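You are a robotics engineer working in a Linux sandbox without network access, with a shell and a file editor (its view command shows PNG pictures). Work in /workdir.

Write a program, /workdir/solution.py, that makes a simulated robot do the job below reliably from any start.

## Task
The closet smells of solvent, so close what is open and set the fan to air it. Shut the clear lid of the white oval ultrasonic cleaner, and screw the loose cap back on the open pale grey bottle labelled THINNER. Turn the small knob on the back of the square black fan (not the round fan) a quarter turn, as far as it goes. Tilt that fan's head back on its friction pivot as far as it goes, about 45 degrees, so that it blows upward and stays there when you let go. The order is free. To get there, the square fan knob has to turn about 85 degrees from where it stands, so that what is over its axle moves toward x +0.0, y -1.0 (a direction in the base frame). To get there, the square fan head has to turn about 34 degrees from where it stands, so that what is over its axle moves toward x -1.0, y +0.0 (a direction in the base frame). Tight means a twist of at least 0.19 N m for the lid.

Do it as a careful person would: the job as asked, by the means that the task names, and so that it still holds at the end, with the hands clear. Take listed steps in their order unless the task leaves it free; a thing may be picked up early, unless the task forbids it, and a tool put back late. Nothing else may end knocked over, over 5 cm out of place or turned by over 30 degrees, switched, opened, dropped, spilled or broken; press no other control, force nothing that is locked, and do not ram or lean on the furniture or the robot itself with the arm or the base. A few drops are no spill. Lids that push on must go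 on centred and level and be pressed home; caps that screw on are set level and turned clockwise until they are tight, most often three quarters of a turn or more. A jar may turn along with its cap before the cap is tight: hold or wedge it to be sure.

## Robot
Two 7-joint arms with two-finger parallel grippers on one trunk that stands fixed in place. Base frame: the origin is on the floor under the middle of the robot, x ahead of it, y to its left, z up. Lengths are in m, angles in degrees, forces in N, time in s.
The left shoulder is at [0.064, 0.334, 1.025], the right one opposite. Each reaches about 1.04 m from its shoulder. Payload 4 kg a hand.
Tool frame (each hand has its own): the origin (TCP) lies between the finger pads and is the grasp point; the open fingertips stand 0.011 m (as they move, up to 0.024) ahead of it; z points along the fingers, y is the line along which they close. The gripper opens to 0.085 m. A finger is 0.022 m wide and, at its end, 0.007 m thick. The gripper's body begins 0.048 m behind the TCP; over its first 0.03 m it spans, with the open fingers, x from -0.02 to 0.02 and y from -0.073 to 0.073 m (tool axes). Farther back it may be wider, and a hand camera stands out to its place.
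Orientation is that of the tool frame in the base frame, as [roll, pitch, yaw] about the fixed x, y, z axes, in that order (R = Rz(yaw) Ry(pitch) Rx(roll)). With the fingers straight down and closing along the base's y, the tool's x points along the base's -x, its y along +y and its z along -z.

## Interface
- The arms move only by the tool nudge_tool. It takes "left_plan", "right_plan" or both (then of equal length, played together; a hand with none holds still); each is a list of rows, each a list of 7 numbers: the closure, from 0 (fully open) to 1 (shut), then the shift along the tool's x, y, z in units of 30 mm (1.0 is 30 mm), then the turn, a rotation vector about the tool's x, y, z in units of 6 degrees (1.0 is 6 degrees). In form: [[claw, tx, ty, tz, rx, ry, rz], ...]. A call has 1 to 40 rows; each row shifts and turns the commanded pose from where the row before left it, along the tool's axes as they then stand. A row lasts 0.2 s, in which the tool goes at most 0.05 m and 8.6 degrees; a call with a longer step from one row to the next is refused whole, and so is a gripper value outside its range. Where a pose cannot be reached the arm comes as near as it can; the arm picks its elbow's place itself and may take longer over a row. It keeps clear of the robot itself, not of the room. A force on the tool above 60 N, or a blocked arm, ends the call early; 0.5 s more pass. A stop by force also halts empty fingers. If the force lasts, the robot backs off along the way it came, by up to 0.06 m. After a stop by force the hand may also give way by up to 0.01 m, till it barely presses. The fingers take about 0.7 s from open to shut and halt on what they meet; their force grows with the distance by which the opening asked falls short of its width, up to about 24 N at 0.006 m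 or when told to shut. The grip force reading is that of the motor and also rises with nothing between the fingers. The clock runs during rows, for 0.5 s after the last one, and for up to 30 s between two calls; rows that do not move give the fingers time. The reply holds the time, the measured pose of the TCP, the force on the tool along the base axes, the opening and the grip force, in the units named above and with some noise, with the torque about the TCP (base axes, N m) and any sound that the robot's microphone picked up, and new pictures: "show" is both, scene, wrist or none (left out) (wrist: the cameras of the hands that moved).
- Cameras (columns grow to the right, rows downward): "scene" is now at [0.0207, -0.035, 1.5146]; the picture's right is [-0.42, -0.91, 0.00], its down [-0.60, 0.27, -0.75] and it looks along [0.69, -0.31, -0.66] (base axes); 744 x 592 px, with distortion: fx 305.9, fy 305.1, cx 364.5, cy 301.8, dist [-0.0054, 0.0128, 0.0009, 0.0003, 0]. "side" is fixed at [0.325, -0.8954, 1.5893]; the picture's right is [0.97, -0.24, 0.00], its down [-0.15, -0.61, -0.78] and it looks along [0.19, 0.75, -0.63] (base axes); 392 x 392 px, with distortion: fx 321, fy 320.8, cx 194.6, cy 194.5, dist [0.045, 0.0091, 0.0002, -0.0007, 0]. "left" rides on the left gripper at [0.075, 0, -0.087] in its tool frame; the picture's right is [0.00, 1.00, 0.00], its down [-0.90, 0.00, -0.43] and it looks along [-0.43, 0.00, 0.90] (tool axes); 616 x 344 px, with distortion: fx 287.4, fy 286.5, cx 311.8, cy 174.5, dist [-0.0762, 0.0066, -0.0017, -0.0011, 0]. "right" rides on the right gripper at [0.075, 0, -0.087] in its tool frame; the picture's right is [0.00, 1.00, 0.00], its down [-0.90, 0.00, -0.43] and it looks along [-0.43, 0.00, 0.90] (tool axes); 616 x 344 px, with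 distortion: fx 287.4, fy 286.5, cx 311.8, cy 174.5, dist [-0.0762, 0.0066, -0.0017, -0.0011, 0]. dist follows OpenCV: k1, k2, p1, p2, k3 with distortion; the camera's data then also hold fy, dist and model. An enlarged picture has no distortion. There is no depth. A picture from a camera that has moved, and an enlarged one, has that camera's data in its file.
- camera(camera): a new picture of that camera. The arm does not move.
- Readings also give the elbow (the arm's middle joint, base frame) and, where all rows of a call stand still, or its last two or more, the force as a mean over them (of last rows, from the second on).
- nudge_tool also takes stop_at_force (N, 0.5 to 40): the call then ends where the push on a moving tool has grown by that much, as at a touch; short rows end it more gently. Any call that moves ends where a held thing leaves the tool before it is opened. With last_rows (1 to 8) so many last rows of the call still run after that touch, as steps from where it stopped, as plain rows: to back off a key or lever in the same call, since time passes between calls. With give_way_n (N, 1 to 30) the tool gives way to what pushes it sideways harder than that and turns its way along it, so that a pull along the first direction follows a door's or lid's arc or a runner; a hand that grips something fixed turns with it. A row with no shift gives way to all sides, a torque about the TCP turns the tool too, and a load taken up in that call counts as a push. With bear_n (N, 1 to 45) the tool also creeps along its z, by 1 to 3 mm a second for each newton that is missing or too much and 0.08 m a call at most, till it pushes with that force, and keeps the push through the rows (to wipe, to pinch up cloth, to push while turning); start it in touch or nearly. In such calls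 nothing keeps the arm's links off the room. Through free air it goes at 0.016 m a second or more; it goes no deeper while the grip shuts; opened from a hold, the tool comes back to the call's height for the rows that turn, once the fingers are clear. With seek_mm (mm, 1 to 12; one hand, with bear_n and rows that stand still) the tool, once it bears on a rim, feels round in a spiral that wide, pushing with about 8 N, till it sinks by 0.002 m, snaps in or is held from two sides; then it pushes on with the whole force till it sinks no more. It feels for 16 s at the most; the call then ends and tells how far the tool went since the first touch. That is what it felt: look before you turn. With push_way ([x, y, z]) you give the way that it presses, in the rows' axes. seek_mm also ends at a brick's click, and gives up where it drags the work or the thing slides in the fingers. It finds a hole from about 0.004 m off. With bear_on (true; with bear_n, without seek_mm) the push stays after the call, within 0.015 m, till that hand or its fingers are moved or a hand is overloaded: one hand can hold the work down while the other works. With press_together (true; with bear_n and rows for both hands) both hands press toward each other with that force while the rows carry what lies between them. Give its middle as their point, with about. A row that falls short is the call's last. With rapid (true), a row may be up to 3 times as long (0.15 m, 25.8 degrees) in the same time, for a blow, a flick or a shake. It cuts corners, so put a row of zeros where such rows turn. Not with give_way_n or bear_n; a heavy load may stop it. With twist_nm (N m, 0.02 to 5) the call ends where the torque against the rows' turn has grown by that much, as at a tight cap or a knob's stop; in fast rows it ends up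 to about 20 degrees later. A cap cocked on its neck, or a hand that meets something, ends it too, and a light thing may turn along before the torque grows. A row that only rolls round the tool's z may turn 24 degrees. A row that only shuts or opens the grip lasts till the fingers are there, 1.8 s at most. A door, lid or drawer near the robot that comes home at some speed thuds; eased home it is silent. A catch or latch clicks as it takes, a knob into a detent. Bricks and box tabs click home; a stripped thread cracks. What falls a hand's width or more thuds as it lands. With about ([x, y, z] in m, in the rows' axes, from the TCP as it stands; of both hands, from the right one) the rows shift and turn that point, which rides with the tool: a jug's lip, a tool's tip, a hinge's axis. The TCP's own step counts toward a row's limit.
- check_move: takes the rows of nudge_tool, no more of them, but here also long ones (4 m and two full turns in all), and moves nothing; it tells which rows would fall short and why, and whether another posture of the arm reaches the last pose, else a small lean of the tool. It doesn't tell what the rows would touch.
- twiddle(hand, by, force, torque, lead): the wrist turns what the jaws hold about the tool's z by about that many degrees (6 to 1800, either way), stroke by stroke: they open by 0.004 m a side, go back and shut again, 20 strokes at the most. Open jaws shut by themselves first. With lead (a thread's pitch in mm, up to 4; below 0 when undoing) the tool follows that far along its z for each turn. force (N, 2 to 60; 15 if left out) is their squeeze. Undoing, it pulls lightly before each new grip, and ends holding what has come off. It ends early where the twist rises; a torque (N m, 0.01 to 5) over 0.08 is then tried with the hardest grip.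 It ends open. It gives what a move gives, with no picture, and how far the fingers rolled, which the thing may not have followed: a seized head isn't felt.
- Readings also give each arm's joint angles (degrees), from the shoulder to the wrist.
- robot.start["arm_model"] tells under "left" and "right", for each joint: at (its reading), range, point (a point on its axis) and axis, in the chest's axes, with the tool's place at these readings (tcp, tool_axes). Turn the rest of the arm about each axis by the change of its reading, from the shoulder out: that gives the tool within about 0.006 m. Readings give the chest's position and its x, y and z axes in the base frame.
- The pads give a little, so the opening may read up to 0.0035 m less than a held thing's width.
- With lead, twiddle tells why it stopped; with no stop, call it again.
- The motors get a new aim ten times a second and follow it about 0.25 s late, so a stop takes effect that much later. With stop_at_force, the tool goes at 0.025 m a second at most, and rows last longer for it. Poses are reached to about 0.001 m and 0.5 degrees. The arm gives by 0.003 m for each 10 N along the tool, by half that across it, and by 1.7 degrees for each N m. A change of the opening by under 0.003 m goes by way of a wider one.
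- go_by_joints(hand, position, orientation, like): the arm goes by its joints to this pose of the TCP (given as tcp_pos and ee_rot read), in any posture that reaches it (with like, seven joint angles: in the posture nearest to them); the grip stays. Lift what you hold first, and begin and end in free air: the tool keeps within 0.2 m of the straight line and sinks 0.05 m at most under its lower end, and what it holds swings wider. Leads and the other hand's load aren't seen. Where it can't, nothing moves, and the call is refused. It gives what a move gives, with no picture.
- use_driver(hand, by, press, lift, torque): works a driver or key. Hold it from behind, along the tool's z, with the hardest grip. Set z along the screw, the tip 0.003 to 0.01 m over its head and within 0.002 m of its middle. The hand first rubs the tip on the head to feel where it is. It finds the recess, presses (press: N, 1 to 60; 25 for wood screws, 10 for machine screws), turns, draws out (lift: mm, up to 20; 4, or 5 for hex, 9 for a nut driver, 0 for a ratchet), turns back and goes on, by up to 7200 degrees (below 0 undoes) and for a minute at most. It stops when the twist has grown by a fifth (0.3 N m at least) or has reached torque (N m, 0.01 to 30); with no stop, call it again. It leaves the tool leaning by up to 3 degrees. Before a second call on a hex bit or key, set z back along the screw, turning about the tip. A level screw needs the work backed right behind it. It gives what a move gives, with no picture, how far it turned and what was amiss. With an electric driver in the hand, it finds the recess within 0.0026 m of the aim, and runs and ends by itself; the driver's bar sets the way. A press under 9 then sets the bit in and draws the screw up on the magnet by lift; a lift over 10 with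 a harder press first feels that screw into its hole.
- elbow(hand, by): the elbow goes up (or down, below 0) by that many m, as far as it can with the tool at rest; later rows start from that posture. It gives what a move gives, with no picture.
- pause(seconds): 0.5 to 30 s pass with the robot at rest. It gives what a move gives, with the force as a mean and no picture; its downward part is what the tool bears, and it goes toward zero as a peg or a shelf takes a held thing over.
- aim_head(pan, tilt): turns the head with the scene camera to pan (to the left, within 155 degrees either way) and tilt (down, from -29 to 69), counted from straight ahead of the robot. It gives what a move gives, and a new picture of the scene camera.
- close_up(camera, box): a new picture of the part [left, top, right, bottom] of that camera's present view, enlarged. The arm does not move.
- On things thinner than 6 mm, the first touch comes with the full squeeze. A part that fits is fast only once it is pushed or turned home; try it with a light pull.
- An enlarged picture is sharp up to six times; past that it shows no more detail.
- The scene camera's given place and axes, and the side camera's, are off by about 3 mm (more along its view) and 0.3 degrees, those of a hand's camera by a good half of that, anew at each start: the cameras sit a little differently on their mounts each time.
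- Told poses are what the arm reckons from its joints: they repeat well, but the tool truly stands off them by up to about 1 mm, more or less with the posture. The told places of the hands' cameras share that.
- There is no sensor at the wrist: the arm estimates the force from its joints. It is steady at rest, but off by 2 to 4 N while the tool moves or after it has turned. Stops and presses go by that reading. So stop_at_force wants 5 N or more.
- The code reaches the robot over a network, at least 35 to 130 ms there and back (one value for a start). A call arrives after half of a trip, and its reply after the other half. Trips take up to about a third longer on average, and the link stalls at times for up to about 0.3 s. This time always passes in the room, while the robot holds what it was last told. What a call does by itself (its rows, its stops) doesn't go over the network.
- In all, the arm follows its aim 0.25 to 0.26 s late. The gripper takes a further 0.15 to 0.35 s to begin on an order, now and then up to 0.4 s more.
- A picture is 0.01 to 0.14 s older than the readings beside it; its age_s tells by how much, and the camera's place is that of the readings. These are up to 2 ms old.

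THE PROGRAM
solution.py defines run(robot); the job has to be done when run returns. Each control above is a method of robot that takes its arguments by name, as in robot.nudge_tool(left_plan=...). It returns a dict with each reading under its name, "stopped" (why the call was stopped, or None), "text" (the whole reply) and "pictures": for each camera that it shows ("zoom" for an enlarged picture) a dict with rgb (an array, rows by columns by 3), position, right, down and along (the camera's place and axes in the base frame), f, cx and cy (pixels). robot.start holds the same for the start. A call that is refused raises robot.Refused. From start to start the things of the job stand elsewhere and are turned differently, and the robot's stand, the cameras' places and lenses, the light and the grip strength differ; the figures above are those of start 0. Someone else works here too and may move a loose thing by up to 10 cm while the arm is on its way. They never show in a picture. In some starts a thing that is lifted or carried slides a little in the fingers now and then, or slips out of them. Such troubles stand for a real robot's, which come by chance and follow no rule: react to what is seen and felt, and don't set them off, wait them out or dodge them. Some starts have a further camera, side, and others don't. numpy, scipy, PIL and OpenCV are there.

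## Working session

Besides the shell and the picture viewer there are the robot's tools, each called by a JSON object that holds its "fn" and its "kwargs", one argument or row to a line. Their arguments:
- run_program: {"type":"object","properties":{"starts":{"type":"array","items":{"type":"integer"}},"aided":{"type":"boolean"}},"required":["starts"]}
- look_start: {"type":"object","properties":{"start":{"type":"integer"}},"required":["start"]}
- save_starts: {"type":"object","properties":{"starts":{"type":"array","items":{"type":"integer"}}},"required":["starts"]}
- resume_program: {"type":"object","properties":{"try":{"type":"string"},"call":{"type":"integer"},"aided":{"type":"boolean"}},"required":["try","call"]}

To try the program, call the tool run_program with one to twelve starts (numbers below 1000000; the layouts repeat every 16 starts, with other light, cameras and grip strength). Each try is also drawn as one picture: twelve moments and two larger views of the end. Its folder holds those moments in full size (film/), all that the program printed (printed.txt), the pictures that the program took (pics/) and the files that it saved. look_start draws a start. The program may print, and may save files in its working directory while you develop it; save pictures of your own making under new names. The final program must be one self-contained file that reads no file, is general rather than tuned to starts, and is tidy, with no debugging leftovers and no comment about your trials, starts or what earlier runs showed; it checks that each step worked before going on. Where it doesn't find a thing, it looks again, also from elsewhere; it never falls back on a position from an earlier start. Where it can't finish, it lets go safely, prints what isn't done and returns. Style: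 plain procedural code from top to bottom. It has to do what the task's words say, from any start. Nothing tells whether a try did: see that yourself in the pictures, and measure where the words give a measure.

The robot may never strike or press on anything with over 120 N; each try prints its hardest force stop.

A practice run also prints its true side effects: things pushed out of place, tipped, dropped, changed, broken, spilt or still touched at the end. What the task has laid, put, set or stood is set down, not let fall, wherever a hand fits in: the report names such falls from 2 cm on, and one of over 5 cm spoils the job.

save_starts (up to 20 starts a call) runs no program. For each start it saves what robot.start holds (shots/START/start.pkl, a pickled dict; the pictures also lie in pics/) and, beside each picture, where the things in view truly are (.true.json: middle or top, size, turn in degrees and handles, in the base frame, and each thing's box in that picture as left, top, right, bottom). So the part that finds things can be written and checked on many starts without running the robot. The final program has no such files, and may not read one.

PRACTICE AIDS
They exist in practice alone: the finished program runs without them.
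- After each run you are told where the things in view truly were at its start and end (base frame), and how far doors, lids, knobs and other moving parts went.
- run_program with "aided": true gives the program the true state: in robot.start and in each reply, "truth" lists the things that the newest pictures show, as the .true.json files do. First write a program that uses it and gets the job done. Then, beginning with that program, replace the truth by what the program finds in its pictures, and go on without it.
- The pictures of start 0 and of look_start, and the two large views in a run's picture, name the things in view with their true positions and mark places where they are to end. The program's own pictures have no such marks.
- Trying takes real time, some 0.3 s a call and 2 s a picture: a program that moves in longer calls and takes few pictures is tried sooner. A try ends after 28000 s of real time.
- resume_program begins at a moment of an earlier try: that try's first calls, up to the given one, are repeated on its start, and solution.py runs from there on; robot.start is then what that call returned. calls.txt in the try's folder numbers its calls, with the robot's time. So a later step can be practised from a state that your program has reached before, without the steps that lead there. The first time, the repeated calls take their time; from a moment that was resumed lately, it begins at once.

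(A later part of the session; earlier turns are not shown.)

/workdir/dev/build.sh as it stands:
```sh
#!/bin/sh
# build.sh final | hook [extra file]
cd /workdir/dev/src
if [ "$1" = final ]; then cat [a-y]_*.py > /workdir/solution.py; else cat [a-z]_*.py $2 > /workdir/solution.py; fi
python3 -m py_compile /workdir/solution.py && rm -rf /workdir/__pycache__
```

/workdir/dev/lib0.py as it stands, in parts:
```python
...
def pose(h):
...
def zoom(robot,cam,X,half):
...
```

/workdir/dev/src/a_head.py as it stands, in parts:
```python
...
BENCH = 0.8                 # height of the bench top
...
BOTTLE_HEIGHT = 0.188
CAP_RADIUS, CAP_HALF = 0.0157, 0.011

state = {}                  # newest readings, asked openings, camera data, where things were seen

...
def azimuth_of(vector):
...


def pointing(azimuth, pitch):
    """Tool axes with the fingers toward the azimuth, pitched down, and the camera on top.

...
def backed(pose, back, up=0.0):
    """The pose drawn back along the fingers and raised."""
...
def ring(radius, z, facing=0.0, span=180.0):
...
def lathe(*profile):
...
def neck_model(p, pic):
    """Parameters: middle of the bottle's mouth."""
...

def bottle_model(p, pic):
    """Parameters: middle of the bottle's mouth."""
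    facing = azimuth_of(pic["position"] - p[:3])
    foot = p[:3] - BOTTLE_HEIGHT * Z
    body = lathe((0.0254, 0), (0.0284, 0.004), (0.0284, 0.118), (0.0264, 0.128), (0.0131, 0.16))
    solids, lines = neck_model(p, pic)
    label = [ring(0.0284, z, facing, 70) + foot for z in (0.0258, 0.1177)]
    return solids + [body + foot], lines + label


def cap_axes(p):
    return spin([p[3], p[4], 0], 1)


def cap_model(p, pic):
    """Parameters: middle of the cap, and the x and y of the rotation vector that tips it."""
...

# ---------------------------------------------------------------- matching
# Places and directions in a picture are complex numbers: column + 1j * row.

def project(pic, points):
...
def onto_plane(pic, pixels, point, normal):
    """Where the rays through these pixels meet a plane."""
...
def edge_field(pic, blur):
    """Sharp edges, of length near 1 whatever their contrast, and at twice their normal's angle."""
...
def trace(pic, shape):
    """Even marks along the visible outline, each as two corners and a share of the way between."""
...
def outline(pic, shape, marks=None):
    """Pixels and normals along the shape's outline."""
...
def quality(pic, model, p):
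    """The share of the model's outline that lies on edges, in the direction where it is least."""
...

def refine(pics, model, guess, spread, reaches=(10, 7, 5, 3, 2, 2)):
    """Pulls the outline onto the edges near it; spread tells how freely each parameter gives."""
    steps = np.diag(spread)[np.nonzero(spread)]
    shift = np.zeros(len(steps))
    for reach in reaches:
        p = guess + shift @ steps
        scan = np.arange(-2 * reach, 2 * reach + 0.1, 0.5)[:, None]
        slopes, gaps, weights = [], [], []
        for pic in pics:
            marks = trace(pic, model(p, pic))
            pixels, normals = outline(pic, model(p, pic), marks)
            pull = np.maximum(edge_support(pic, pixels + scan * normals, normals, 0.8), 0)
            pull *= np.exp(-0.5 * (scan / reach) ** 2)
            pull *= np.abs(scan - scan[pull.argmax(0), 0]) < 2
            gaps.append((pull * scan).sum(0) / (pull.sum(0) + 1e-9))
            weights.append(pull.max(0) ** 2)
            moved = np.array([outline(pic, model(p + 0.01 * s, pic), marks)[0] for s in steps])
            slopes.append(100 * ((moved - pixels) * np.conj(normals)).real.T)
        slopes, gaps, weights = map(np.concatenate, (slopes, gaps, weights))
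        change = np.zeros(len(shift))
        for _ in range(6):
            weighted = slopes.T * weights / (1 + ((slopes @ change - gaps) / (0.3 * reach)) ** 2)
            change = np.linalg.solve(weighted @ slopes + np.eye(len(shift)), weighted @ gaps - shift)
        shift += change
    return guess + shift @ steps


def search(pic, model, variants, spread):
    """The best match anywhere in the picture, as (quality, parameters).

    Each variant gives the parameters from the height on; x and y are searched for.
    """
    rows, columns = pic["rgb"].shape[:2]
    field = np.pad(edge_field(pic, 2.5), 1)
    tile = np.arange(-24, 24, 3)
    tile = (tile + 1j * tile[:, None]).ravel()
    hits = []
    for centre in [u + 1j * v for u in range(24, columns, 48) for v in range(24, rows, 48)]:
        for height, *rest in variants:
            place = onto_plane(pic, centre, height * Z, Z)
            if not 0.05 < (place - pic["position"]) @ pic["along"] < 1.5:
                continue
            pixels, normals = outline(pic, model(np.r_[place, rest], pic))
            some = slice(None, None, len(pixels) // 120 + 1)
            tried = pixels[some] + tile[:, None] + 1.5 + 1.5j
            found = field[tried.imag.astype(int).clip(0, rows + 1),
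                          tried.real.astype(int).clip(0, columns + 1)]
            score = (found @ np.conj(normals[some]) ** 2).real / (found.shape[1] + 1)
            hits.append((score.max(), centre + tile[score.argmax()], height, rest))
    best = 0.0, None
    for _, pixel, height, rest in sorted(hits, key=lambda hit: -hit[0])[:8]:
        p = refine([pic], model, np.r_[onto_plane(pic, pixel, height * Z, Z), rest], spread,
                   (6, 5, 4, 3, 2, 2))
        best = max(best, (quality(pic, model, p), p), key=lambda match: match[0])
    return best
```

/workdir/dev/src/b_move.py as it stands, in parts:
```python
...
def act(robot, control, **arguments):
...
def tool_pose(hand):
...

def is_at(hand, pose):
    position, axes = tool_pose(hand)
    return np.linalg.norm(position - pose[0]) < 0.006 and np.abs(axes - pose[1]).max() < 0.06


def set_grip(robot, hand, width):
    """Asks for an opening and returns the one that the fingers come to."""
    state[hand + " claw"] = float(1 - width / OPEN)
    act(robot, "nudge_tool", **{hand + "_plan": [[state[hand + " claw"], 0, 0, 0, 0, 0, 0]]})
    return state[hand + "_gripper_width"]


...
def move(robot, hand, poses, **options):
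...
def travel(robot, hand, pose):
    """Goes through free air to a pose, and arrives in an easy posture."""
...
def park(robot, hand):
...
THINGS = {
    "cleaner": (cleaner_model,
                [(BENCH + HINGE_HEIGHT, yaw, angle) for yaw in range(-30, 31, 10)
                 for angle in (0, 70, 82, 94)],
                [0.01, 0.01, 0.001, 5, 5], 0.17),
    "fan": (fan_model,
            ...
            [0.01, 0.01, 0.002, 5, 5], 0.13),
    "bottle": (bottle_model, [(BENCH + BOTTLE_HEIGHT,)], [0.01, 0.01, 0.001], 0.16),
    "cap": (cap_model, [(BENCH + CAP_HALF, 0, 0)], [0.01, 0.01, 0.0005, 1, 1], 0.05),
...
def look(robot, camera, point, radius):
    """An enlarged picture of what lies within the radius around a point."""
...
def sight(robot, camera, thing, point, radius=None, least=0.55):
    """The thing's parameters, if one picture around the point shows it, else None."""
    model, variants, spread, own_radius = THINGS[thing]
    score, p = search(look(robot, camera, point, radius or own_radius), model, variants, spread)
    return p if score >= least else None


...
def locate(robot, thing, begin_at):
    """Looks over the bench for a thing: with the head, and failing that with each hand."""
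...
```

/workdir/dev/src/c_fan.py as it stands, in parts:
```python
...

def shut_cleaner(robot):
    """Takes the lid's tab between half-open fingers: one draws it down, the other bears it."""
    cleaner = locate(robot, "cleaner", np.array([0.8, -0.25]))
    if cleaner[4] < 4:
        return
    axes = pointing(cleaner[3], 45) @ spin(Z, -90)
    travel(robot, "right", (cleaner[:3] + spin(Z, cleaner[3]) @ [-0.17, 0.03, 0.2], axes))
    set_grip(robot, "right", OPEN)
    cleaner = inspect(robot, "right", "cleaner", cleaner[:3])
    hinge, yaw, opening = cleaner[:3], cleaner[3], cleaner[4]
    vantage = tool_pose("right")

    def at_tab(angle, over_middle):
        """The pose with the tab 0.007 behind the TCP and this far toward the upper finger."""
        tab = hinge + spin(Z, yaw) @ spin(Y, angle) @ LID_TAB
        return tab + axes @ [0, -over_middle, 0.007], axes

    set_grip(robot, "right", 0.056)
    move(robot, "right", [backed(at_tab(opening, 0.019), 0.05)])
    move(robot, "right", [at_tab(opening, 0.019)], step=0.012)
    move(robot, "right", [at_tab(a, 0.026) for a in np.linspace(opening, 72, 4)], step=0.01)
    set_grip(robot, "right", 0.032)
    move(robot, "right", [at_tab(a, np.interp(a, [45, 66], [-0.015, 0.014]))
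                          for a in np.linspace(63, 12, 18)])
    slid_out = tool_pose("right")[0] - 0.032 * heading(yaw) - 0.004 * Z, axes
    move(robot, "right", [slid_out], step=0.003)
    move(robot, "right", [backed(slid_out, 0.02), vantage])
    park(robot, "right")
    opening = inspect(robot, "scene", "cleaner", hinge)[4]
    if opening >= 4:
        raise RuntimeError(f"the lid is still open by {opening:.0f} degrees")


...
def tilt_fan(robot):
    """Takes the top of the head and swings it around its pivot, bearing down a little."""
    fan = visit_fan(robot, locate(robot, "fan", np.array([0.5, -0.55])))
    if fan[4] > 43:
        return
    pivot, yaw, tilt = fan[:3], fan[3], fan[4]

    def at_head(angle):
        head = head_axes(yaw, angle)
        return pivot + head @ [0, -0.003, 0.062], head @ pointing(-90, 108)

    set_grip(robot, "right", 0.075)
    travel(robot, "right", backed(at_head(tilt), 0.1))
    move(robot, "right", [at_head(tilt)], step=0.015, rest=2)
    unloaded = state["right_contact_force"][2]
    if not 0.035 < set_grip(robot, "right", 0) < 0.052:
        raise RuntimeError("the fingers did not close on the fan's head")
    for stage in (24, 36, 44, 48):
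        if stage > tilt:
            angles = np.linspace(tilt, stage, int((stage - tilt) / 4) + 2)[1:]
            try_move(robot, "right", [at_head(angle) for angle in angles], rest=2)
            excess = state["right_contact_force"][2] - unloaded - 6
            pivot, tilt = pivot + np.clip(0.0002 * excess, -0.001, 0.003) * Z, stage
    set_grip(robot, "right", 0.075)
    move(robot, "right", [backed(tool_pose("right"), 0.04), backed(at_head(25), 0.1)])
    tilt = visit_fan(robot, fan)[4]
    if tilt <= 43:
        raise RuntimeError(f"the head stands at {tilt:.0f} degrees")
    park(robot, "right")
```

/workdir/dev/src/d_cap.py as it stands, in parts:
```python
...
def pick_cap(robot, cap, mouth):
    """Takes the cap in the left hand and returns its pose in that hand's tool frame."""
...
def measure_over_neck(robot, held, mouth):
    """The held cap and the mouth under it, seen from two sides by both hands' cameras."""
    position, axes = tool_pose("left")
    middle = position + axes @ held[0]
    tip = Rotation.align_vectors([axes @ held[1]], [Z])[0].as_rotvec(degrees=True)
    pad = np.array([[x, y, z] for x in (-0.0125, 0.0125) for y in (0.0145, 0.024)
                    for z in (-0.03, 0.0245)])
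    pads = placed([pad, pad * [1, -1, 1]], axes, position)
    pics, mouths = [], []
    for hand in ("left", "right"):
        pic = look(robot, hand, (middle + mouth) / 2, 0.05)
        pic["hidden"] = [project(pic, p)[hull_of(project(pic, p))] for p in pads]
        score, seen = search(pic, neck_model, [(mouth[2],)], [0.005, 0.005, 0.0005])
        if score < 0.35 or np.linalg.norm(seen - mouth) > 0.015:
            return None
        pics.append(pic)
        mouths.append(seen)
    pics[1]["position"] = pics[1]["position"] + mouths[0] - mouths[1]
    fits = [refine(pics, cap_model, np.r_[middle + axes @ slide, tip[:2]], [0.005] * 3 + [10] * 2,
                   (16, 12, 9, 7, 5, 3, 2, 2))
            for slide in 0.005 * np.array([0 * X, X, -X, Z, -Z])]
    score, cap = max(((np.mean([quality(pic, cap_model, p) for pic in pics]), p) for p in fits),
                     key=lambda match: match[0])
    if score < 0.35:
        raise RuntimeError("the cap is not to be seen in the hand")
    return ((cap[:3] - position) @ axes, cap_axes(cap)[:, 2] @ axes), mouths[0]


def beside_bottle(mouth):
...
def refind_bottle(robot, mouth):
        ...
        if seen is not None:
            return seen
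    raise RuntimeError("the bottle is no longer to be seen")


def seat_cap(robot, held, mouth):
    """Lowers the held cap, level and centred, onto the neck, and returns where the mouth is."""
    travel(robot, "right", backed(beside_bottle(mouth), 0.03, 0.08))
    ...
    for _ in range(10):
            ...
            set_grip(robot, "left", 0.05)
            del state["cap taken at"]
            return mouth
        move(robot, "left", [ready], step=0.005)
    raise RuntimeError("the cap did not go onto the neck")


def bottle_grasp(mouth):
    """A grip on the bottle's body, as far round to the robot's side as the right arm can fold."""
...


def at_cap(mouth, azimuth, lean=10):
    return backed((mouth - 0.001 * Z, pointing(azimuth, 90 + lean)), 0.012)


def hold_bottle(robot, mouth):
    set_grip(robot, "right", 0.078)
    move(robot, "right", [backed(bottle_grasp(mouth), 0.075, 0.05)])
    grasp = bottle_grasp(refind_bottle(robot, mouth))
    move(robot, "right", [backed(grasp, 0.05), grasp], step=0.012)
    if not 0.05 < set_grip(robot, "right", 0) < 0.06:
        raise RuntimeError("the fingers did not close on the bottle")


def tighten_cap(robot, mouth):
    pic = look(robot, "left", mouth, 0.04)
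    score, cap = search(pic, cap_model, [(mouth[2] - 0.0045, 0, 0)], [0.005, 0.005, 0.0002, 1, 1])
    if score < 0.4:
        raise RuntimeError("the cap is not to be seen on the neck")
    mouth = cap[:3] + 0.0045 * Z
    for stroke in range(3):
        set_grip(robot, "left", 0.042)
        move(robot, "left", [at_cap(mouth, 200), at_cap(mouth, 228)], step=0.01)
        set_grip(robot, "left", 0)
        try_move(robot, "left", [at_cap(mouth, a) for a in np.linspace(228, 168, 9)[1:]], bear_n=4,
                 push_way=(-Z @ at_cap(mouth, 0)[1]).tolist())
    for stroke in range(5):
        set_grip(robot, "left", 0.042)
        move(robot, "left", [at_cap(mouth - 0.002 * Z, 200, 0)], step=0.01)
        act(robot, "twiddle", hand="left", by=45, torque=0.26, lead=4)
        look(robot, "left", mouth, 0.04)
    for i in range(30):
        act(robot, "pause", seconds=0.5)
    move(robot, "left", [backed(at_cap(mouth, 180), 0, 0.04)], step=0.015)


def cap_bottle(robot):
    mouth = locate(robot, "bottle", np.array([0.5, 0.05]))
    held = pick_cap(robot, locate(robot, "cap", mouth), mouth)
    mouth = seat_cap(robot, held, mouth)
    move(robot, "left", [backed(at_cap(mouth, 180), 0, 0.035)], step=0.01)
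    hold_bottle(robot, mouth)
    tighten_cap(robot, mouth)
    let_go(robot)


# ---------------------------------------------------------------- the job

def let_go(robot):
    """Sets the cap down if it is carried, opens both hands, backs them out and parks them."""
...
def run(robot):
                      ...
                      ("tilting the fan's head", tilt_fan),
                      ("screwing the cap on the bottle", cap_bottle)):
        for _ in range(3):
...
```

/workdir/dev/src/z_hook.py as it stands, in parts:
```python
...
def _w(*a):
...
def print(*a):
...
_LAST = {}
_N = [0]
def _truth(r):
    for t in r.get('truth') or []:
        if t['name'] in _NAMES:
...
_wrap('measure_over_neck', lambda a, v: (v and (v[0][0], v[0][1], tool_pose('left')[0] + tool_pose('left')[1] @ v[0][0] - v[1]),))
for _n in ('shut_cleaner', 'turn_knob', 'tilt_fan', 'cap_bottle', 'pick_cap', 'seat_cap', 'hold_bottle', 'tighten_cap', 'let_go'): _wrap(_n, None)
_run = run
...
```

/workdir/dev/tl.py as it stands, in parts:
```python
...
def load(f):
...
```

```bash
cd /workdir/dev/src; python3 - <<'E'
import re
def sub(f,a,b):
    s=open(f).read(); assert s.count(a)==1,(f,a,s.count(a)); open(f,'w').write(s.replace(a,b))
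def between(f,a,b,new):
    s=open(f).read(); i=s.index(a); j=s.index(b,i) if b else len(s); open(f,'w').write(s[:i]+new+s[j:])

between('a_head.py','def bottle_model','def cap_axes','')
sub('a_head.py','''

# ---------------------------------------------------------------- matching''','''

def bottle_model(p, pic):
    """Parameters: middle of the bottle's mouth, and whether the cap is on it."""
    facing = azimuth_of(pic["position"] - p[:3])
    foot = p[:3] - BOTTLE_HEIGHT * Z
    body = lathe((0.0254, 0), (0.0284, 0.004), (0.0284, 0.118), (0.0264, 0.128), (0.0131, 0.16))
    solids, lines = neck_model(p, pic)
    if p[3]:
        solids[:1], lines = cap_model(np.r_[p[:3] - CAP_SEAT * Z, 0, 0], pic)
    label = [ring(0.0284, z, facing, 70) + foot for z in (0.0258, 0.1177)]
    return solids + [body + foot], lines + label


# ---------------------------------------------------------------- matching''')
sub('a_head.py','''CAP_RADIUS, CAP_HALF = 0.0157, 0.011
''','''CAP_RADIUS, CAP_HALF = 0.0157, 0.011
CAP_SEAT = 0.0055           # from the bottle's mouth down to the middle of the cap on it
''')
between('a_head.py','def search',None,'''def best_fit(pics, model, guesses, spread, reaches):
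    """The best of the refined guesses, as (quality, parameters)."""
    fits = [refine(pics, model, guess, spread, reaches) for guess in guesses]
    return max(((np.mean([quality(pic, model, p) for pic in pics]), p) for p in fits),
               key=lambda match: match[0], default=(0.0, None))


def search(pic, model, variants, spread, around, distance):
    """The best match within a distance around a place, as (quality, parameters).

    Each variant gives the parameters from the height on; x and y are searched for.
    """
    rows, columns = pic["rgb"].shape[:2]
    field = np.pad(edge_field(pic, 2.5), 1)
    tile = np.arange(-24, 24, 3)
    tile = (tile + 1j * tile[:, None]).ravel()
    hits = []
    for centre in [u + 1j * v for u in range(24, columns, 48) for v in range(24, rows, 48)]:
        for height, *rest in variants:
            place = onto_plane(pic, centre, height * Z, Z)
            if (np.linalg.norm(place[:2] - around[:2]) > distance
                    or (place - pic["position"]) @ pic["along"] < 0.05):
                continue
            shape = model(np.r_[place, rest], pic)
            marks = trace(pic, shape)
            a, b, share = marks = [column[::len(column) // 120 + 1] for column in marks]
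            corners = np.concatenate(shape[0] + shape[1]) - place
            places = onto_plane(pic, centre + tile, height * Z, Z)
            points = corners[a] + share[:, None] * (corners[b] - corners[a]) + places[:, None]
            tried = project(pic, points) + 1.5 + 1.5j
            found = field[tried.imag.astype(int).clip(0, rows + 1),
                          tried.real.astype(int).clip(0, columns + 1)]
            score = (found @ np.conj(outline(pic, shape, marks)[1]) ** 2).real / (len(a) + 1)
            hits.append((score.max(), np.r_[places[score.argmax()], rest]))
    guesses = [guess for _, guess in sorted(hits, key=lambda hit: -hit[0])[:10]]
    return best_fit([pic], model, guesses, spread, (8, 6, 5, 4, 3, 2, 2))
''')
sub('a_head.py','def refine(pics, model, guess, spread, reaches=(10, 7, 5, 3, 2, 2)):','def refine(pics, model, guess, spread, reaches):')

between('b_move.py','def is_at','def set_grip','''def is_at(hand, pose, tolerance=0.015):
    position, axes = tool_pose(hand)
    return max(np.linalg.norm(position - pose[0]), 0.1 * np.abs(axes - pose[1]).max()) < tolerance


''')
sub('b_move.py','''"bottle": (bottle_model, [(BENCH + BOTTLE_HEIGHT,)], [0.01, 0.01, 0.001], 0.16),''',
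'''"bottle": (bottle_model, [(BENCH + BOTTLE_HEIGHT, capped) for capped in (0, 1)],
               [0.01, 0.01, 0.001, 0], 0.2),''')
sub('b_move.py','''    score, p = search(look(robot, camera, point, radius or own_radius), model, variants, spread)
''','''    radius = radius or own_radius
    score, p = search(look(robot, camera, point, radius), model, variants, spread, point, 1.5 * radius)
''')

between('c_fan.py' if 'def shut_cleaner' in open('c_fan.py').read() else 'b_move.py','''    move(robot, "right", [at_tab(a, np.interp''','    slid_out =','''    move(robot, "right", [at_tab(a, np.interp(a, [45, 66], [-0.015, 0.014]))
                          for a in range(63, 35, -3)])
    set_grip(robot, "right", 0.05)
    move(robot, "right", [at_tab(a, -0.024) for a in range(30, 11, -3)])
''')
sub('c_fan.py','cleaner[4] < 4','cleaner[4] < 7'); sub('c_fan.py','opening >= 4','opening >= 7')
sub('c_fan.py','(24, 36, 44, 48)','(24, 36, 44, 47)')

between('d_cap.py','        score, seen = search(pic, neck_model','        pics.append','''        score, seen = search(pic, neck_model, [(mouth[2],)], [0.005, 0.005, 0.0005], mouth, 0.02)
        if score < 0.35:
            return None
''')
between('d_cap.py','    fits = [refine(pics, cap_model','    if score < 0.35:\n        raise','''    guesses = [np.r_[middle + axes @ slide, tip[:2]] for slide in 0.005 * np.array([0 * X, X, -X, Z, -Z])]
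    score, cap = best_fit(pics, cap_model, guesses, [0.005] * 3 + [10] * 2, (16, 12, 9, 7, 5, 3, 2, 2))
''')
sub('d_cap.py','            return seen\n','            return seen[:3]\n')
sub('d_cap.py','''onto the neck, and returns where the mouth is."""''','''onto the neck."""''')
sub('d_cap.py','''            del state["cap taken at"]
            return mouth
''','''            del state["cap taken at"]
            return
''')
sub('d_cap.py','''def bottle_grasp(mouth):''','''def put_cap_on(robot):
    bottle = locate(robot, "bottle", np.array([0.5, 0.05]))
    if bottle[3]:
        return
    mouth = bottle[:3]
    seat_cap(robot, pick_cap(robot, locate(robot, "cap", mouth), mouth), mouth)
    let_go(robot)
    if not locate(robot, "bottle", mouth)[3]:
        raise RuntimeError("the cap is not on the bottle")


def bottle_grasp(mouth):''')
between('d_cap.py','def at_cap','# ---------------------------------------------------------------- the job','''def hold_bottle(robot, mouth):
    """Takes the bottle in the right hand and returns where its mouth is."""
    set_grip(robot, "right", 0.078)
    travel(robot, "right", backed(beside_bottle(mouth), 0.03, 0.08))
    move(robot, "right", [backed(bottle_grasp(refind_bottle(robot, mouth)), 0.085, 0.08)])
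    mouth = refind_bottle(robot, mouth)
    grasp = bottle_grasp(mouth)
    move(robot, "right", [backed(grasp, 0.05), grasp], step=0.012)
    if not 0.05 < set_grip(robot, "right", 0) < 0.06:
        raise RuntimeError("the fingers did not close on the bottle")
    return mouth


def tighten_cap(robot):
    """Holds the bottle, drawn out a little to make room for the upright hand that turns the cap."""
    bottle = locate(robot, "bottle", np.array([0.5, 0.05]))
    if not bottle[3]:
        raise RuntimeError("the cap is not on the bottle")
    mouth = hold_bottle(robot, bottle[:3]) - 0.025 * X
    stood = tool_pose("right")
    move(robot, "right", [(stood[0] - 0.025 * X, stood[1])], step=0.004)
    set_grip(robot, "left", 0.046)
    travel(robot, "left", (mouth + 0.1 * Z, pointing(180, 90)))
    move(robot, "left", [(mouth + 0.05 * Z, pointing(180, 90))])
    score, cap = search(look(robot, "left", mouth, 0.04), cap_model, [(mouth[2] - CAP_SEAT, 0, 0)],
                        [0.005, 0.005, 0.0002, 1, 1], mouth, 0.02)
    if score < 0.5:
        raise RuntimeError("the cap does not sit level on the neck")
    for _ in range(20):
        move(robot, "left", [(cap[:3] + 0.014 * Z, pointing(218, 90))], step=0.01)
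        act(robot, "twiddle", hand="left", by=50, torque=0.27, lead=4)
        if "torque" in (state["stopped"] or "") and state["fingers rolled"] < 8:
            break
    else:
        raise RuntimeError("the cap did not get tight")
    move(robot, "left", [backed(tool_pose("left"), 0.05)], step=0.015)
    park(robot, "left")
    move(robot, "right", [stood], step=0.004)


''')
sub('d_cap.py','''("screwing the cap on the bottle", cap_bottle)):''','''("setting the cap on the bottle", put_cap_on),
                      ("screwing the cap tight", tighten_cap)):''')
sub('z_hook.py',"'cap_bottle'","'put_cap_on'")
sub('z_hook.py',"    _truth(r)\ndef _wrap","    if control == 'twiddle' and 'tw' not in _LAST: _LAST['tw'] = 1; _w(list(r))\n    _truth(r)\ndef _wrap")
E
cd ..; cat > t3.py <<'E'
from tl import *
import re
for s in (26,33,8,14):
    L=open(R+f'012_start{s}/log.txt').read().split('\n')
    fs=sorted(glob.glob(R+f'012_start{s}/pics/*zoom.png'));k=-1
    for i,l in enumerate(L):
        if ' close_up ' in l:
            k+=1; m=re.match(r'\s+-> search (\w+)_model (\S+) \[(.*)\]',next((x for x in L[i+1:i+4] if 'TRUE' not in x),''))
            if m and m[1] in('cleaner','bottle') :
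                old=np.array(m[3].split(),float);pic=load(fs[k]);model,var,spread,r=THINGS[m[1]]
                c=old if old[0]<1.5 else np.array([0.9,-0.24,0.9])
                t=time.time();sc,p=search(pic,model,var,spread,c,1.5*r)
                print(s,l,m[1],m[2],'->',round(sc,2),p,round(time.time()-t,1))
E
python3 t3.py
```

```text
26 4 close_up scene cleaner 0.81 -> 0.81 [ 0.9249 -0.2329  0.9224  0.0535 94.0621] 2.4
26 5 close_up scene cleaner 0.82 -> 0.82 [ 0.9233 -0.2326  0.9235  0.0404 93.7476] 4.9
26 8 close_up right cleaner 0.37 -> 0.82 [ 0.9141 -0.2345  0.9182  0.2367 94.7904] 2.2
26 10 close_up scene cleaner 0.81 -> 0.81 [ 0.9248 -0.2329  0.9223  0.0607 94.0365] 2.5
26 11 close_up scene cleaner 0.82 -> 0.83 [ 0.9233 -0.2326  0.9235  0.0425 93.7637] 5.0
26 14 close_up right cleaner 0.38 -> 0.8 [ 0.9141 -0.2344  0.918   0.2843 94.7805] 2.3
26 16 close_up scene cleaner 0.82 -> 0.82 [ 0.9249 -0.2328  0.9224  0.0445 94.0588] 2.6
26 17 close_up scene cleaner 0.83 -> 0.83 [ 0.9233 -0.2326  0.9235  0.042  93.7642] 4.8
26 20 close_up right cleaner 0.42 -> 0.79 [ 0.9141 -0.2345  0.9181  0.2717 94.7968] 2.0
26 66 close_up scene bottle 0.84 -> 0.84 [0.5676 0.0782 0.9877 0.    ] 0.7
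26 67 close_up scene bottle 0.85 -> 0.85 [0.5679 0.0781 0.9873 0.    ] 0.8
26 79 close_up right bottle 0.69 -> 0.69 [0.5588 0.0742 0.9886 0.    ] 0.4
26 91 close_up right bottle 0.34 -> 0.87 [0.5598 0.0717 0.9897 1.    ] 0.4
26 92 close_up left bottle 0.72 -> 0.91 [0.5604 0.0719 0.9899 1.    ] 0.4
33 3 close_up scene cleaner 0.83 -> 0.83 [ 0.862  -0.2375  0.9192 -0.2332 93.831 ] 3.0
33 5 close_up scene cleaner 0.85 -> 0.86 [ 0.8618 -0.2375  0.9189 -0.193  93.9673] 4.8
33 8 close_up right cleaner 0.38 -> 0.85 [ 0.8678 -0.2367  0.9208 -0.0664 94.2702] 1.8
33 10 close_up scene cleaner 0.85 -> 0.85 [ 0.8614 -0.2373  0.9195 -0.2247 93.9072] 2.9
33 11 close_up scene cleaner 0.89 -> 0.87 [ 0.8619 -0.2375  0.9189 -0.1566 93.9655] 5.1
33 14 close_up right cleaner 0.35 -> 0.85 [ 0.8673 -0.2371  0.9207 -0.0774 94.285 ] 1.8
33 16 close_up scene cleaner 0.85 -> 0.85 [ 0.8612 -0.2372  0.9195 -0.2409 93.8806] 2.7
33 17 close_up scene cleaner 0.89 -> 0.87 [ 0.8619 -0.2375  0.9189 -0.1478 93.9562] 5.2
33 20 close_up right cleaner 0.38 -> 0.85 [ 0.8677 -0.2367  0.9205 -0.0418 94.279 ] 1.9
33 57 close_up scene bottle 0.84 -> 0.84 [0.5192 0.0766 0.9879 0.    ] 0.8
33 58 close_up scene bottle 0.85 -> 0.85 [0.5194 0.0765 0.9875 0.    ] 0.8
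33 70 close_up right bottle 0.66 -> 0.66 [0.5218 0.0792 0.9878 0.    ] 0.4
33 82 close_up right bottle 0.55 -> 0.83 [0.5219 0.0782 0.9889 1.    ] 0.4
8 4 close_up scene cleaner 0.87 -> 0.87 [ 0.8089 -0.2853  0.9223  0.6437 94.3085] 2.8
8 5 close_up scene cleaner 0.87 -> 0.87 [ 0.8083 -0.2851  0.9228  0.6912 94.1364] 4.5
8 8 close_up right cleaner 0.79 -> 0.79 [ 0.8162 -0.2862  0.9211  0.0339 94.8122] 1.9
8 20 close_up scene cleaner 0.73 -> 0.73 [ 0.8087 -0.2839  0.9229  1.7984  3.9317] 2.8
8 21 close_up scene cleaner 0.71 -> 0.7 [ 0.8074 -0.2837  0.9239  1.663   3.9754] 4.5
8 66 close_up scene bottle 0.79 -> 0.79 [0.461  0.0407 0.9886 0.    ] 0.8
8 67 close_up scene bottle 0.82 -> 0.82 [0.4607 0.0406 0.9889 0.    ] 0.8
8 79 close_up right bottle 0.64 -> 0.64 [0.4641 0.0422 0.9891 0.    ] 0.4
8 91 close_up right bottle 0.62 -> 0.89 [0.4628 0.0397 0.9905 1.    ] 0.5
14 3 close_up scene cleaner 0.88 -> 0.88 [ 0.8678 -0.2867  0.9207 -0.0834 94.1704] 2.6
14 4 close_up scene cleaner 0.89 -> 0.89 [ 0.8675 -0.2867  0.9206 -0.0955 94.0927] 4.4
14 7 close_up right cleaner 0.85 -> 0.85 [ 0.8675 -0.2883  0.922  -0.3536 94.4053] 2.0
14 19 close_up scene cleaner 0.72 -> 0.72 [ 0.8671 -0.2861  0.9214  0.403   3.6971] 2.6
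14 20 close_up scene cleaner 0.69 -> 0.69 [ 0.8662 -0.2857  0.9218  0.4249  3.6806] 4.3
14 56 close_up scene bottle 0.86 -> 0.86 [ 0.5182 -0.0075  0.9882  0.    ] 0.7
14 57 close_up scene bottle 0.89 -> 0.89 [ 0.5182 -0.0077  0.9881  0.    ] 0.8
14 69 close_up right bottle 0.82 -> 0.82 [ 0.5186 -0.0096  0.9883  0.    ] 0.4
14 81 close_up right bottle 0.63 -> 0.9 [ 0.5166 -0.0097  0.9903  1.    ] 0.4
```

```bash
cd /workdir/dev; ./build.sh hook
```

```text
(no output)
```

{"fn": "run_program", "kwargs": {
  "starts": [16,18,20,21],
  "aided": true
}}

```text
start 16: the program ran to its end; ended at 319 s after 119 calls; force stops 0; side effects: milk tray was pushed out of place; picture: runs/013_start16/film.png
truly, at the start (base frame, m): ultrasonic cleaner lid middle [0.868, -0.237, 0.99], turned to 94.0 degrees (shut 0.0, open 100.0); thinner bottle middle [0.546, 0.059, 0.894], turned -95.0 degrees; square fan knob middle [0.487, -0.479, 0.936], turned to 0.0 degrees (shut 0.0, open 90.0); square fan head middle [0.522, -0.52, 0.895], turned to 8.0 degrees (shut -30.0, open 45.0); support raft middle [0.67, 0.125, 1.279], turned -90.0 degrees; parts tray middle [0.7, 0.094, 1.277], turned -91.0 degrees; tapered printer hood middle [0.706, 0.082, 1.104], turned -91.0 degrees; parts lifter middle [0.454, -0.326, 0.808], turned -166.0 degrees; dust blower middle [0.535, -0.359, 0.832], turned -152.0 degrees; square fan middle [0.52, -0.52, 0.853], turned 90.0 degrees; tweezers middle [0.494, -0.274, 0.808], turned -146.0 degrees; yellow tweezers leg middle [0.498, -0.265, 0.808], turned to -0.0 degrees (shut 0.0, open 2.0); lid middle [0.45, 0.11, 0.811], turned -90.0 degrees; nozzle gauge middle [0.658, -0.362, 0.894], turned -62.0 degrees; drill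 bit card middle [0.805, -0.09, 1.304], turned -90.0 degrees; tweezers middle [0.489, -0.234, 0.808], turned -158.0 degrees
truly, at the end (base frame, m): ultrasonic cleaner lid middle [0.798, -0.237, 0.919], turned to -0.0 degrees (shut 0.0, open 100.0); thinner bottle middle [0.543, 0.06, 0.894], turned -94.0 degrees; square fan knob middle [0.463, -0.477, 0.907], turned to 90.0 degrees (shut 0.0, open 90.0); square fan head middle [0.517, -0.516, 0.896], turned to 44.9 degrees (shut -30.0, open 45.0); square fan rotor middle [0.516, -0.516, 0.895], turned to 1931665.2 degrees (shut 0.0, open 360.0); lid middle [0.543, 0.06, 0.981], turned 8.0 degrees; printed turret middle [0.454, 0.293, 0.816], turned -90.0 degrees; printed collar middle [0.467, 0.32, 0.809], turned 110.0 degrees; printed collar middle [0.441, 0.27, 0.808], turned 160.0 degrees; printed collar middle [0.496, 0.307, 0.814], turned 10.0 degrees; printed collar middle [0.46, 0.257, 0.812], turned 60.0 degrees; printed turret middle [0.489, 0.268, 0.818], turned -40.0 degrees; parts dish middle [0.478, 0.285, 0.808], turned -90.0 degrees; support raft middle [0.715, 0.452, 1.259], turned -86.0 degrees; square fan middle [0.516, -0.516, 0.853], turned 93.0 degrees; wrapped screen middle [0.595, 0.515, 0.883], turned -89.0 degrees
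truly, parts that move: ultrasonic cleaner lid turns from 0 (shut) to 100 (open) degrees: 94 at the start, -0 to 94 on the way, -0 at the end; square fan knob turns from 0 (shut) to 90 (open) degrees: 0 at the start, 0 to 90 on the way, 90 at the end; square fan head turns from -30 (shut) to 45 (open) degrees: 8 at the start, 2.5 to 45 on the way, 44.9 at the end; yellow tweezers leg turns from 0 (shut) to 2 (open) degrees: -0 at the start, -0 to -0 on the way, -0 at the end; ultrasonic cleaner start button slides from 0 (shut) to 2 (open) mm: -0 at the start, -0 to -0 on the way, -0 at the end; air pump power button slides from 0 (shut) to 2 (open) mm: -0 at the start, -0 to -0 on the way, -0 at the end; square fan rotor turns from 0 (shut) to 360 (open) degrees: -0 at the start, -0 to 1.93167e+06 on the way, 1.93167e+06 at the end; tapered printer power button slides from 0 (shut) to 2 (open) mm: -0 at the start, -0 to -0 on the way, -0 at the end

start 18: the program ran to its end; ended at 323 s after 119 calls; force stops 0; side effects: none; picture: runs/013_start18/film.png
truly, at the start (base frame, m): ultrasonic cleaner lid middle [0.868, -0.287, 0.99], turned to 94.0 degrees (shut 0.0, open 100.0); thinner bottle middle [0.545, 0.026, 0.894], turned -56.0 degrees; square fan knob middle [0.487, -0.529, 0.936], turned to 0.0 degrees (shut 0.0, open 90.0); square fan head middle [0.522, -0.57, 0.895], turned to 8.0 degrees (shut -30.0, open 45.0); tapered printer hood middle [0.706, 0.032, 1.104], turned -91.0 degrees; support raft middle [0.67, 0.075, 1.279], turned -90.0 degrees; support raft middle [0.69, -0.01, 1.294], turned -90.0 degrees; parts tray middle [0.7, 0.044, 1.277], turned -91.0 degrees; tapered printer clean button middle [0.601, 0.003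, 0.849], slid to -0.0 (shut 0.0, open 0.002); tapered printer print button middle [0.602, 0.038, 0.849], slid to -0.0 (shut 0.0, open 0.002); tapered printer power button middle [0.603, 0.073, 0.849], slid to -0.0 (shut 0.0, open 0.002); lid middle [0.45, 0.06, 0.811], turned -90.0 degrees; parts lifter middle [0.454, -0.376, 0.808], turned -166.0 degrees; wash jar lid middle [0.672, -0.153, 0.887], turned -90.0 degrees; dust blower middle [0.534, -0.409, 0.832], turned -152.0 degrees; tapered printer middle [0.706, 0.032, 1.015], turned -91.0 degrees
truly, at the end (base frame, m): ultrasonic cleaner lid middle [0.798, -0.287, 0.919], turned to -0.0 degrees (shut 0.0, open 100.0); thinner bottle middle [0.544, 0.025, 0.894], turned -56.0 degrees; square fan knob middle [0.462, -0.53, 0.907], turned to 90.0 degrees (shut 0.0, open 90.0); square fan head middle [0.517, -0.568, 0.896], turned to 44.9 degrees (shut -30.0, open 45.0); square fan rotor middle [0.516, -0.568, 0.895], turned to 1956474.7 degrees (shut 0.0, open 360.0); support raft middle [0.715, 0.402, 1.259], turned -86.0 degrees; printed turret middle [0.454, 0.243, 0.816], turned -90.0 degrees; printed collar middle [0.467, 0.27, 0.809], turned 110.0 degrees; printed collar middle [0.496, 0.257, 0.814], turned 10.0 degrees; printed collar middle [0.441, 0.22, 0.808], turned 160.0 degrees; wrapped screen middle [0.595, 0.465, 0.883], turned -89.0 degrees; printed collar middle [0.46, 0.207, 0.812], turned 60.0 degrees; printed turret middle [0.489, 0.218, 0.818], turned -40.0 degrees; parts dish middle [0.478, 0.235, 0.808], turned -90.0 degrees; lid middle [0.544, 0.025, 0.981], turned 6.0 degrees; support raft middle [0.676, 0.113, 1.281], turned -93.0 degrees
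truly, parts that move: ultrasonic cleaner lid turns from 0 (shut) to 100 (open) degrees: 94 at the start, -0 to 94 on the way, -0 at the end; square fan knob turns from 0 (shut) to 90 (open) degrees: 0 at the start, 0 to 90 on the way, 90 at the end; square fan head turns from -30 (shut) to 45 (open) degrees: 8 at the start, 1.5 to 45 on the way, 44.9 at the end; tapered printer clean button slides from 0 (shut) to 2 (open) mm: -0 at the start, -0 to -0 on the way, -0 at the end; tapered printer print button slides from 0 (shut) to 2 (open) mm: -0 at the start, -0 to -0 on the way, -0 at the end; tapered printer power button slides from 0 (shut) to 2 (open) mm: -0 at the start, -0 to -0 on the way, -0 at the end; ultrasonic cleaner start button slides from 0 (shut) to 2 (open) mm: -0 at the start, -0 to -0 on the way, -0 at the end; air pump power button slides from 0 (shut) to 2 (open) mm: -0 at the start, -0 to -0 on the way, -0 at the end

start 20: the program ran to its end; ended at 320 s after 118 calls; force stops 0; side effects: milk tray was pushed out of place; supports was pushed out of place; supports was pushed out of place; picture: runs/013_start20/film.png
truly, at the start (base frame, m): ultrasonic cleaner lid middle [0.868, -0.287, 0.99], turned to 94.0 degrees (shut 0.0, open 100.0); thinner bottle middle [0.542, 0.028, 0.894], turned -59.0 degrees; square fan knob middle [0.487, -0.529, 0.936], turned to 0.0 degrees (shut 0.0, open 90.0); square fan head middle [0.522, -0.57, 0.895], turned to 8.0 degrees (shut -30.0, open 45.0); support raft middle [0.69, -0.01, 1.294], turned -90.0 degrees; support raft middle [0.67, 0.075, 1.279], turned -90.0 degrees; tapered printer hood middle [0.706, 0.032, 1.104], turned -91.0 degrees; parts tray middle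 [0.7, 0.044, 1.277], turned -91.0 degrees; lid middle [0.45, 0.06, 0.811], turned -90.0 degrees; tapered printer clean button middle [0.601, 0.003, 0.849], slid to -0.0 (shut 0.0, open 0.002); plastic scraper middle [0.48, -0.209, 0.808], turned -148.0 degrees; parts lifter middle [0.454, -0.376, 0.808], turned -166.0 degrees; dust blower middle [0.534, -0.409, 0.832], turned -152.0 degrees; tapered printer print button middle [0.602, 0.038, 0.849], slid to -0.0 (shut 0.0, open 0.002); wash jar lid middle [0.672, -0.153, 0.887], turned -90.0 degrees; tapered printer power button middle [0.603, 0.073, 0.849], slid to -0.0 (shut 0.0, open 0.002)
truly, at the end (base frame, m): ultrasonic cleaner lid middle [0.798, -0.287, 0.919], turned to -0.0 degrees (shut 0.0, open 100.0); thinner bottle middle [0.541, 0.027, 0.894], turned -55.0 degrees; square fan knob middle [0.466, -0.527, 0.907], turned to 90.0 degrees (shut 0.0, open 90.0); square fan head middle [0.52, -0.567, 0.896], turned to 44.9 degrees (shut -30.0, open 45.0); square fan rotor middle [0.519, -0.567, 0.895], turned to 1940795.4 degrees (shut 0.0, open 360.0); support raft middle [0.715, 0.402, 1.259], turned -86.0 degrees; printed turret middle [0.454, 0.243, 0.816], turned -90.0 degrees; printed collar middle [0.467, 0.27, 0.809], turned 110.0 degrees; printed collar middle [0.496, 0.257, 0.814], turned 10.0 degrees; printed collar middle [0.441, 0.22, 0.808], turned 160.0 degrees; wrapped screen middle [0.595, 0.465, 0.883], turned -89.0 degrees; printed collar middle [0.46, 0.207, 0.812], turned 60.0 degrees; printed turret middle [0.489, 0.218, 0.818], turned -40.0 degrees; parts dish middle [0.478, 0.235, 0.808], turned -90.0 degrees; lid middle [0.541, 0.027, 0.981], turned 10.0 degrees; drying tray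 middle [0.725, 0.476, 1.235], turned -90.0 degrees
truly, parts that move: ultrasonic cleaner lid turns from 0 (shut) to 100 (open) degrees: 94 at the start, -0 to 94 on the way, -0 at the end; square fan knob turns from 0 (shut) to 90 (open) degrees: 0 at the start, 0 to 90 on the way, 90 at the end; square fan head turns from -30 (shut) to 45 (open) degrees: 8 at the start, 3.9 to 45 on the way, 44.9 at the end; tapered printer clean button slides from 0 (shut) to 2 (open) mm: -0 at the start, -0 to -0 on the way, -0 at the end; tapered printer print button slides from 0 (shut) to 2 (open) mm: -0 at the start, -0 to -0 on the way, -0 at the end; tapered printer power button slides from 0 (shut) to 2 (open) mm: -0 at the start, -0 to -0 on the way, -0 at the end; ultrasonic cleaner start button slides from 0 (shut) to 2 (open) mm: -0 at the start, -0 to -0 on the way, -0 at the end; air pump power button slides from 0 (shut) to 2 (open) mm: -0 at the start, -0 to -0 on the way, -0 at the end

start 21: the program ran to its end; ended at 343 s after 126 calls; force stops 0; side effects: none; picture: runs/013_start21/film.png
truly, at the start (base frame, m): ultrasonic cleaner lid middle [0.868, -0.287, 0.99], turned to 94.0 degrees (shut 0.0, open 100.0); thinner bottle middle [0.544, -0.012, 0.894], turned 112.0 degrees; square fan knob middle [0.487, -0.529, 0.936], turned to 0.0 degrees (shut 0.0, open 90.0); square fan head middle [0.522, -0.57, 0.895], turned to 8.0 degrees (shut -30.0, open 45.0); tapered printer hood middle [0.706, 0.032, 1.104], turned -91.0 degrees; support raft middle [0.67, 0.075, 1.279], turned -90.0 degrees; support raft middle [0.69, -0.01, 1.294], turned -90.0 degrees; parts tray middle [0.7, 0.044, 1.277], turned -91.0 degrees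; tapered printer clean button middle [0.601, 0.003, 0.849], slid to -0.0 (shut 0.0, open 0.002); tapered printer print button middle [0.602, 0.038, 0.849], slid to -0.0 (shut 0.0, open 0.002); tapered printer power button middle [0.603, 0.073, 0.849], slid to -0.0 (shut 0.0, open 0.002); lid middle [0.45, 0.06, 0.811], turned -90.0 degrees; dust blower middle [0.534, -0.409, 0.832], turned -152.0 degrees; parts lifter middle [0.454, -0.376, 0.808], turned -166.0 degrees; tapered printer middle [0.706, 0.032, 1.015], turned -91.0 degrees; wash jar lid middle [0.672, -0.153, 0.887], turned -90.0 degrees
truly, at the end (base frame, m): ultrasonic cleaner lid middle [0.798, -0.287, 0.919], turned to -0.0 degrees (shut 0.0, open 100.0); thinner bottle middle [0.543, -0.014, 0.894], turned 107.0 degrees; square fan knob middle [0.466, -0.53, 0.907], turned to 90.0 degrees (shut 0.0, open 90.0); square fan head middle [0.52, -0.568, 0.896], turned to 44.9 degrees (shut -30.0, open 45.0); square fan rotor middle [0.519, -0.568, 0.895], turned to 2114834.5 degrees (shut 0.0, open 360.0); support raft middle [0.715, 0.402, 1.259], turned -86.0 degrees; printed turret middle [0.454, 0.243, 0.816], turned -90.0 degrees; printed collar middle [0.467, 0.27, 0.809], turned 110.0 degrees; printed collar middle [0.496, 0.257, 0.814], turned 10.0 degrees; printed collar middle [0.441, 0.22, 0.808], turned 160.0 degrees; wrapped screen middle [0.595, 0.465, 0.883], turned -89.0 degrees; printed collar middle [0.46, 0.207, 0.812], turned 60.0 degrees; printed turret middle [0.489, 0.218, 0.818], turned -40.0 degrees; parts dish middle [0.478, 0.235, 0.808], turned -90.0 degrees; drying tray middle [0.725, 0.476, 1.235], turned -90.0 degrees; wrapped steel tray middle [0.586, 0.47, 0.866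], turned -90.0 degrees
truly, parts that move: ultrasonic cleaner lid turns from 0 (shut) to 100 (open) degrees: 94 at the start, -0 to 94 on the way, -0 at the end; square fan knob turns from 0 (shut) to 90 (open) degrees: 0 at the start, 0 to 90 on the way, 90 at the end; square fan head turns from -30 (shut) to 45 (open) degrees: 8 at the start, 2.8 to 45 on the way, 44.9 at the end; tapered printer clean button slides from 0 (shut) to 2 (open) mm: -0 at the start, -0 to -0 on the way, -0 at the end; tapered printer print button slides from 0 (shut) to 2 (open) mm: -0 at the start, -0 to -0 on the way, -0 at the end; tapered printer power button slides from 0 (shut) to 2 (open) mm: -0 at the start, -0 to -0 on the way, -0 at the end; ultrasonic cleaner start button slides from 0 (shut) to 2 (open) mm: -0 at the start, -0 to -0 on the way, -0 at the end; air pump power button slides from 0 (shut) to 2 (open) mm: -0 at the start, -0 to -0 on the way, -0 at the end
```

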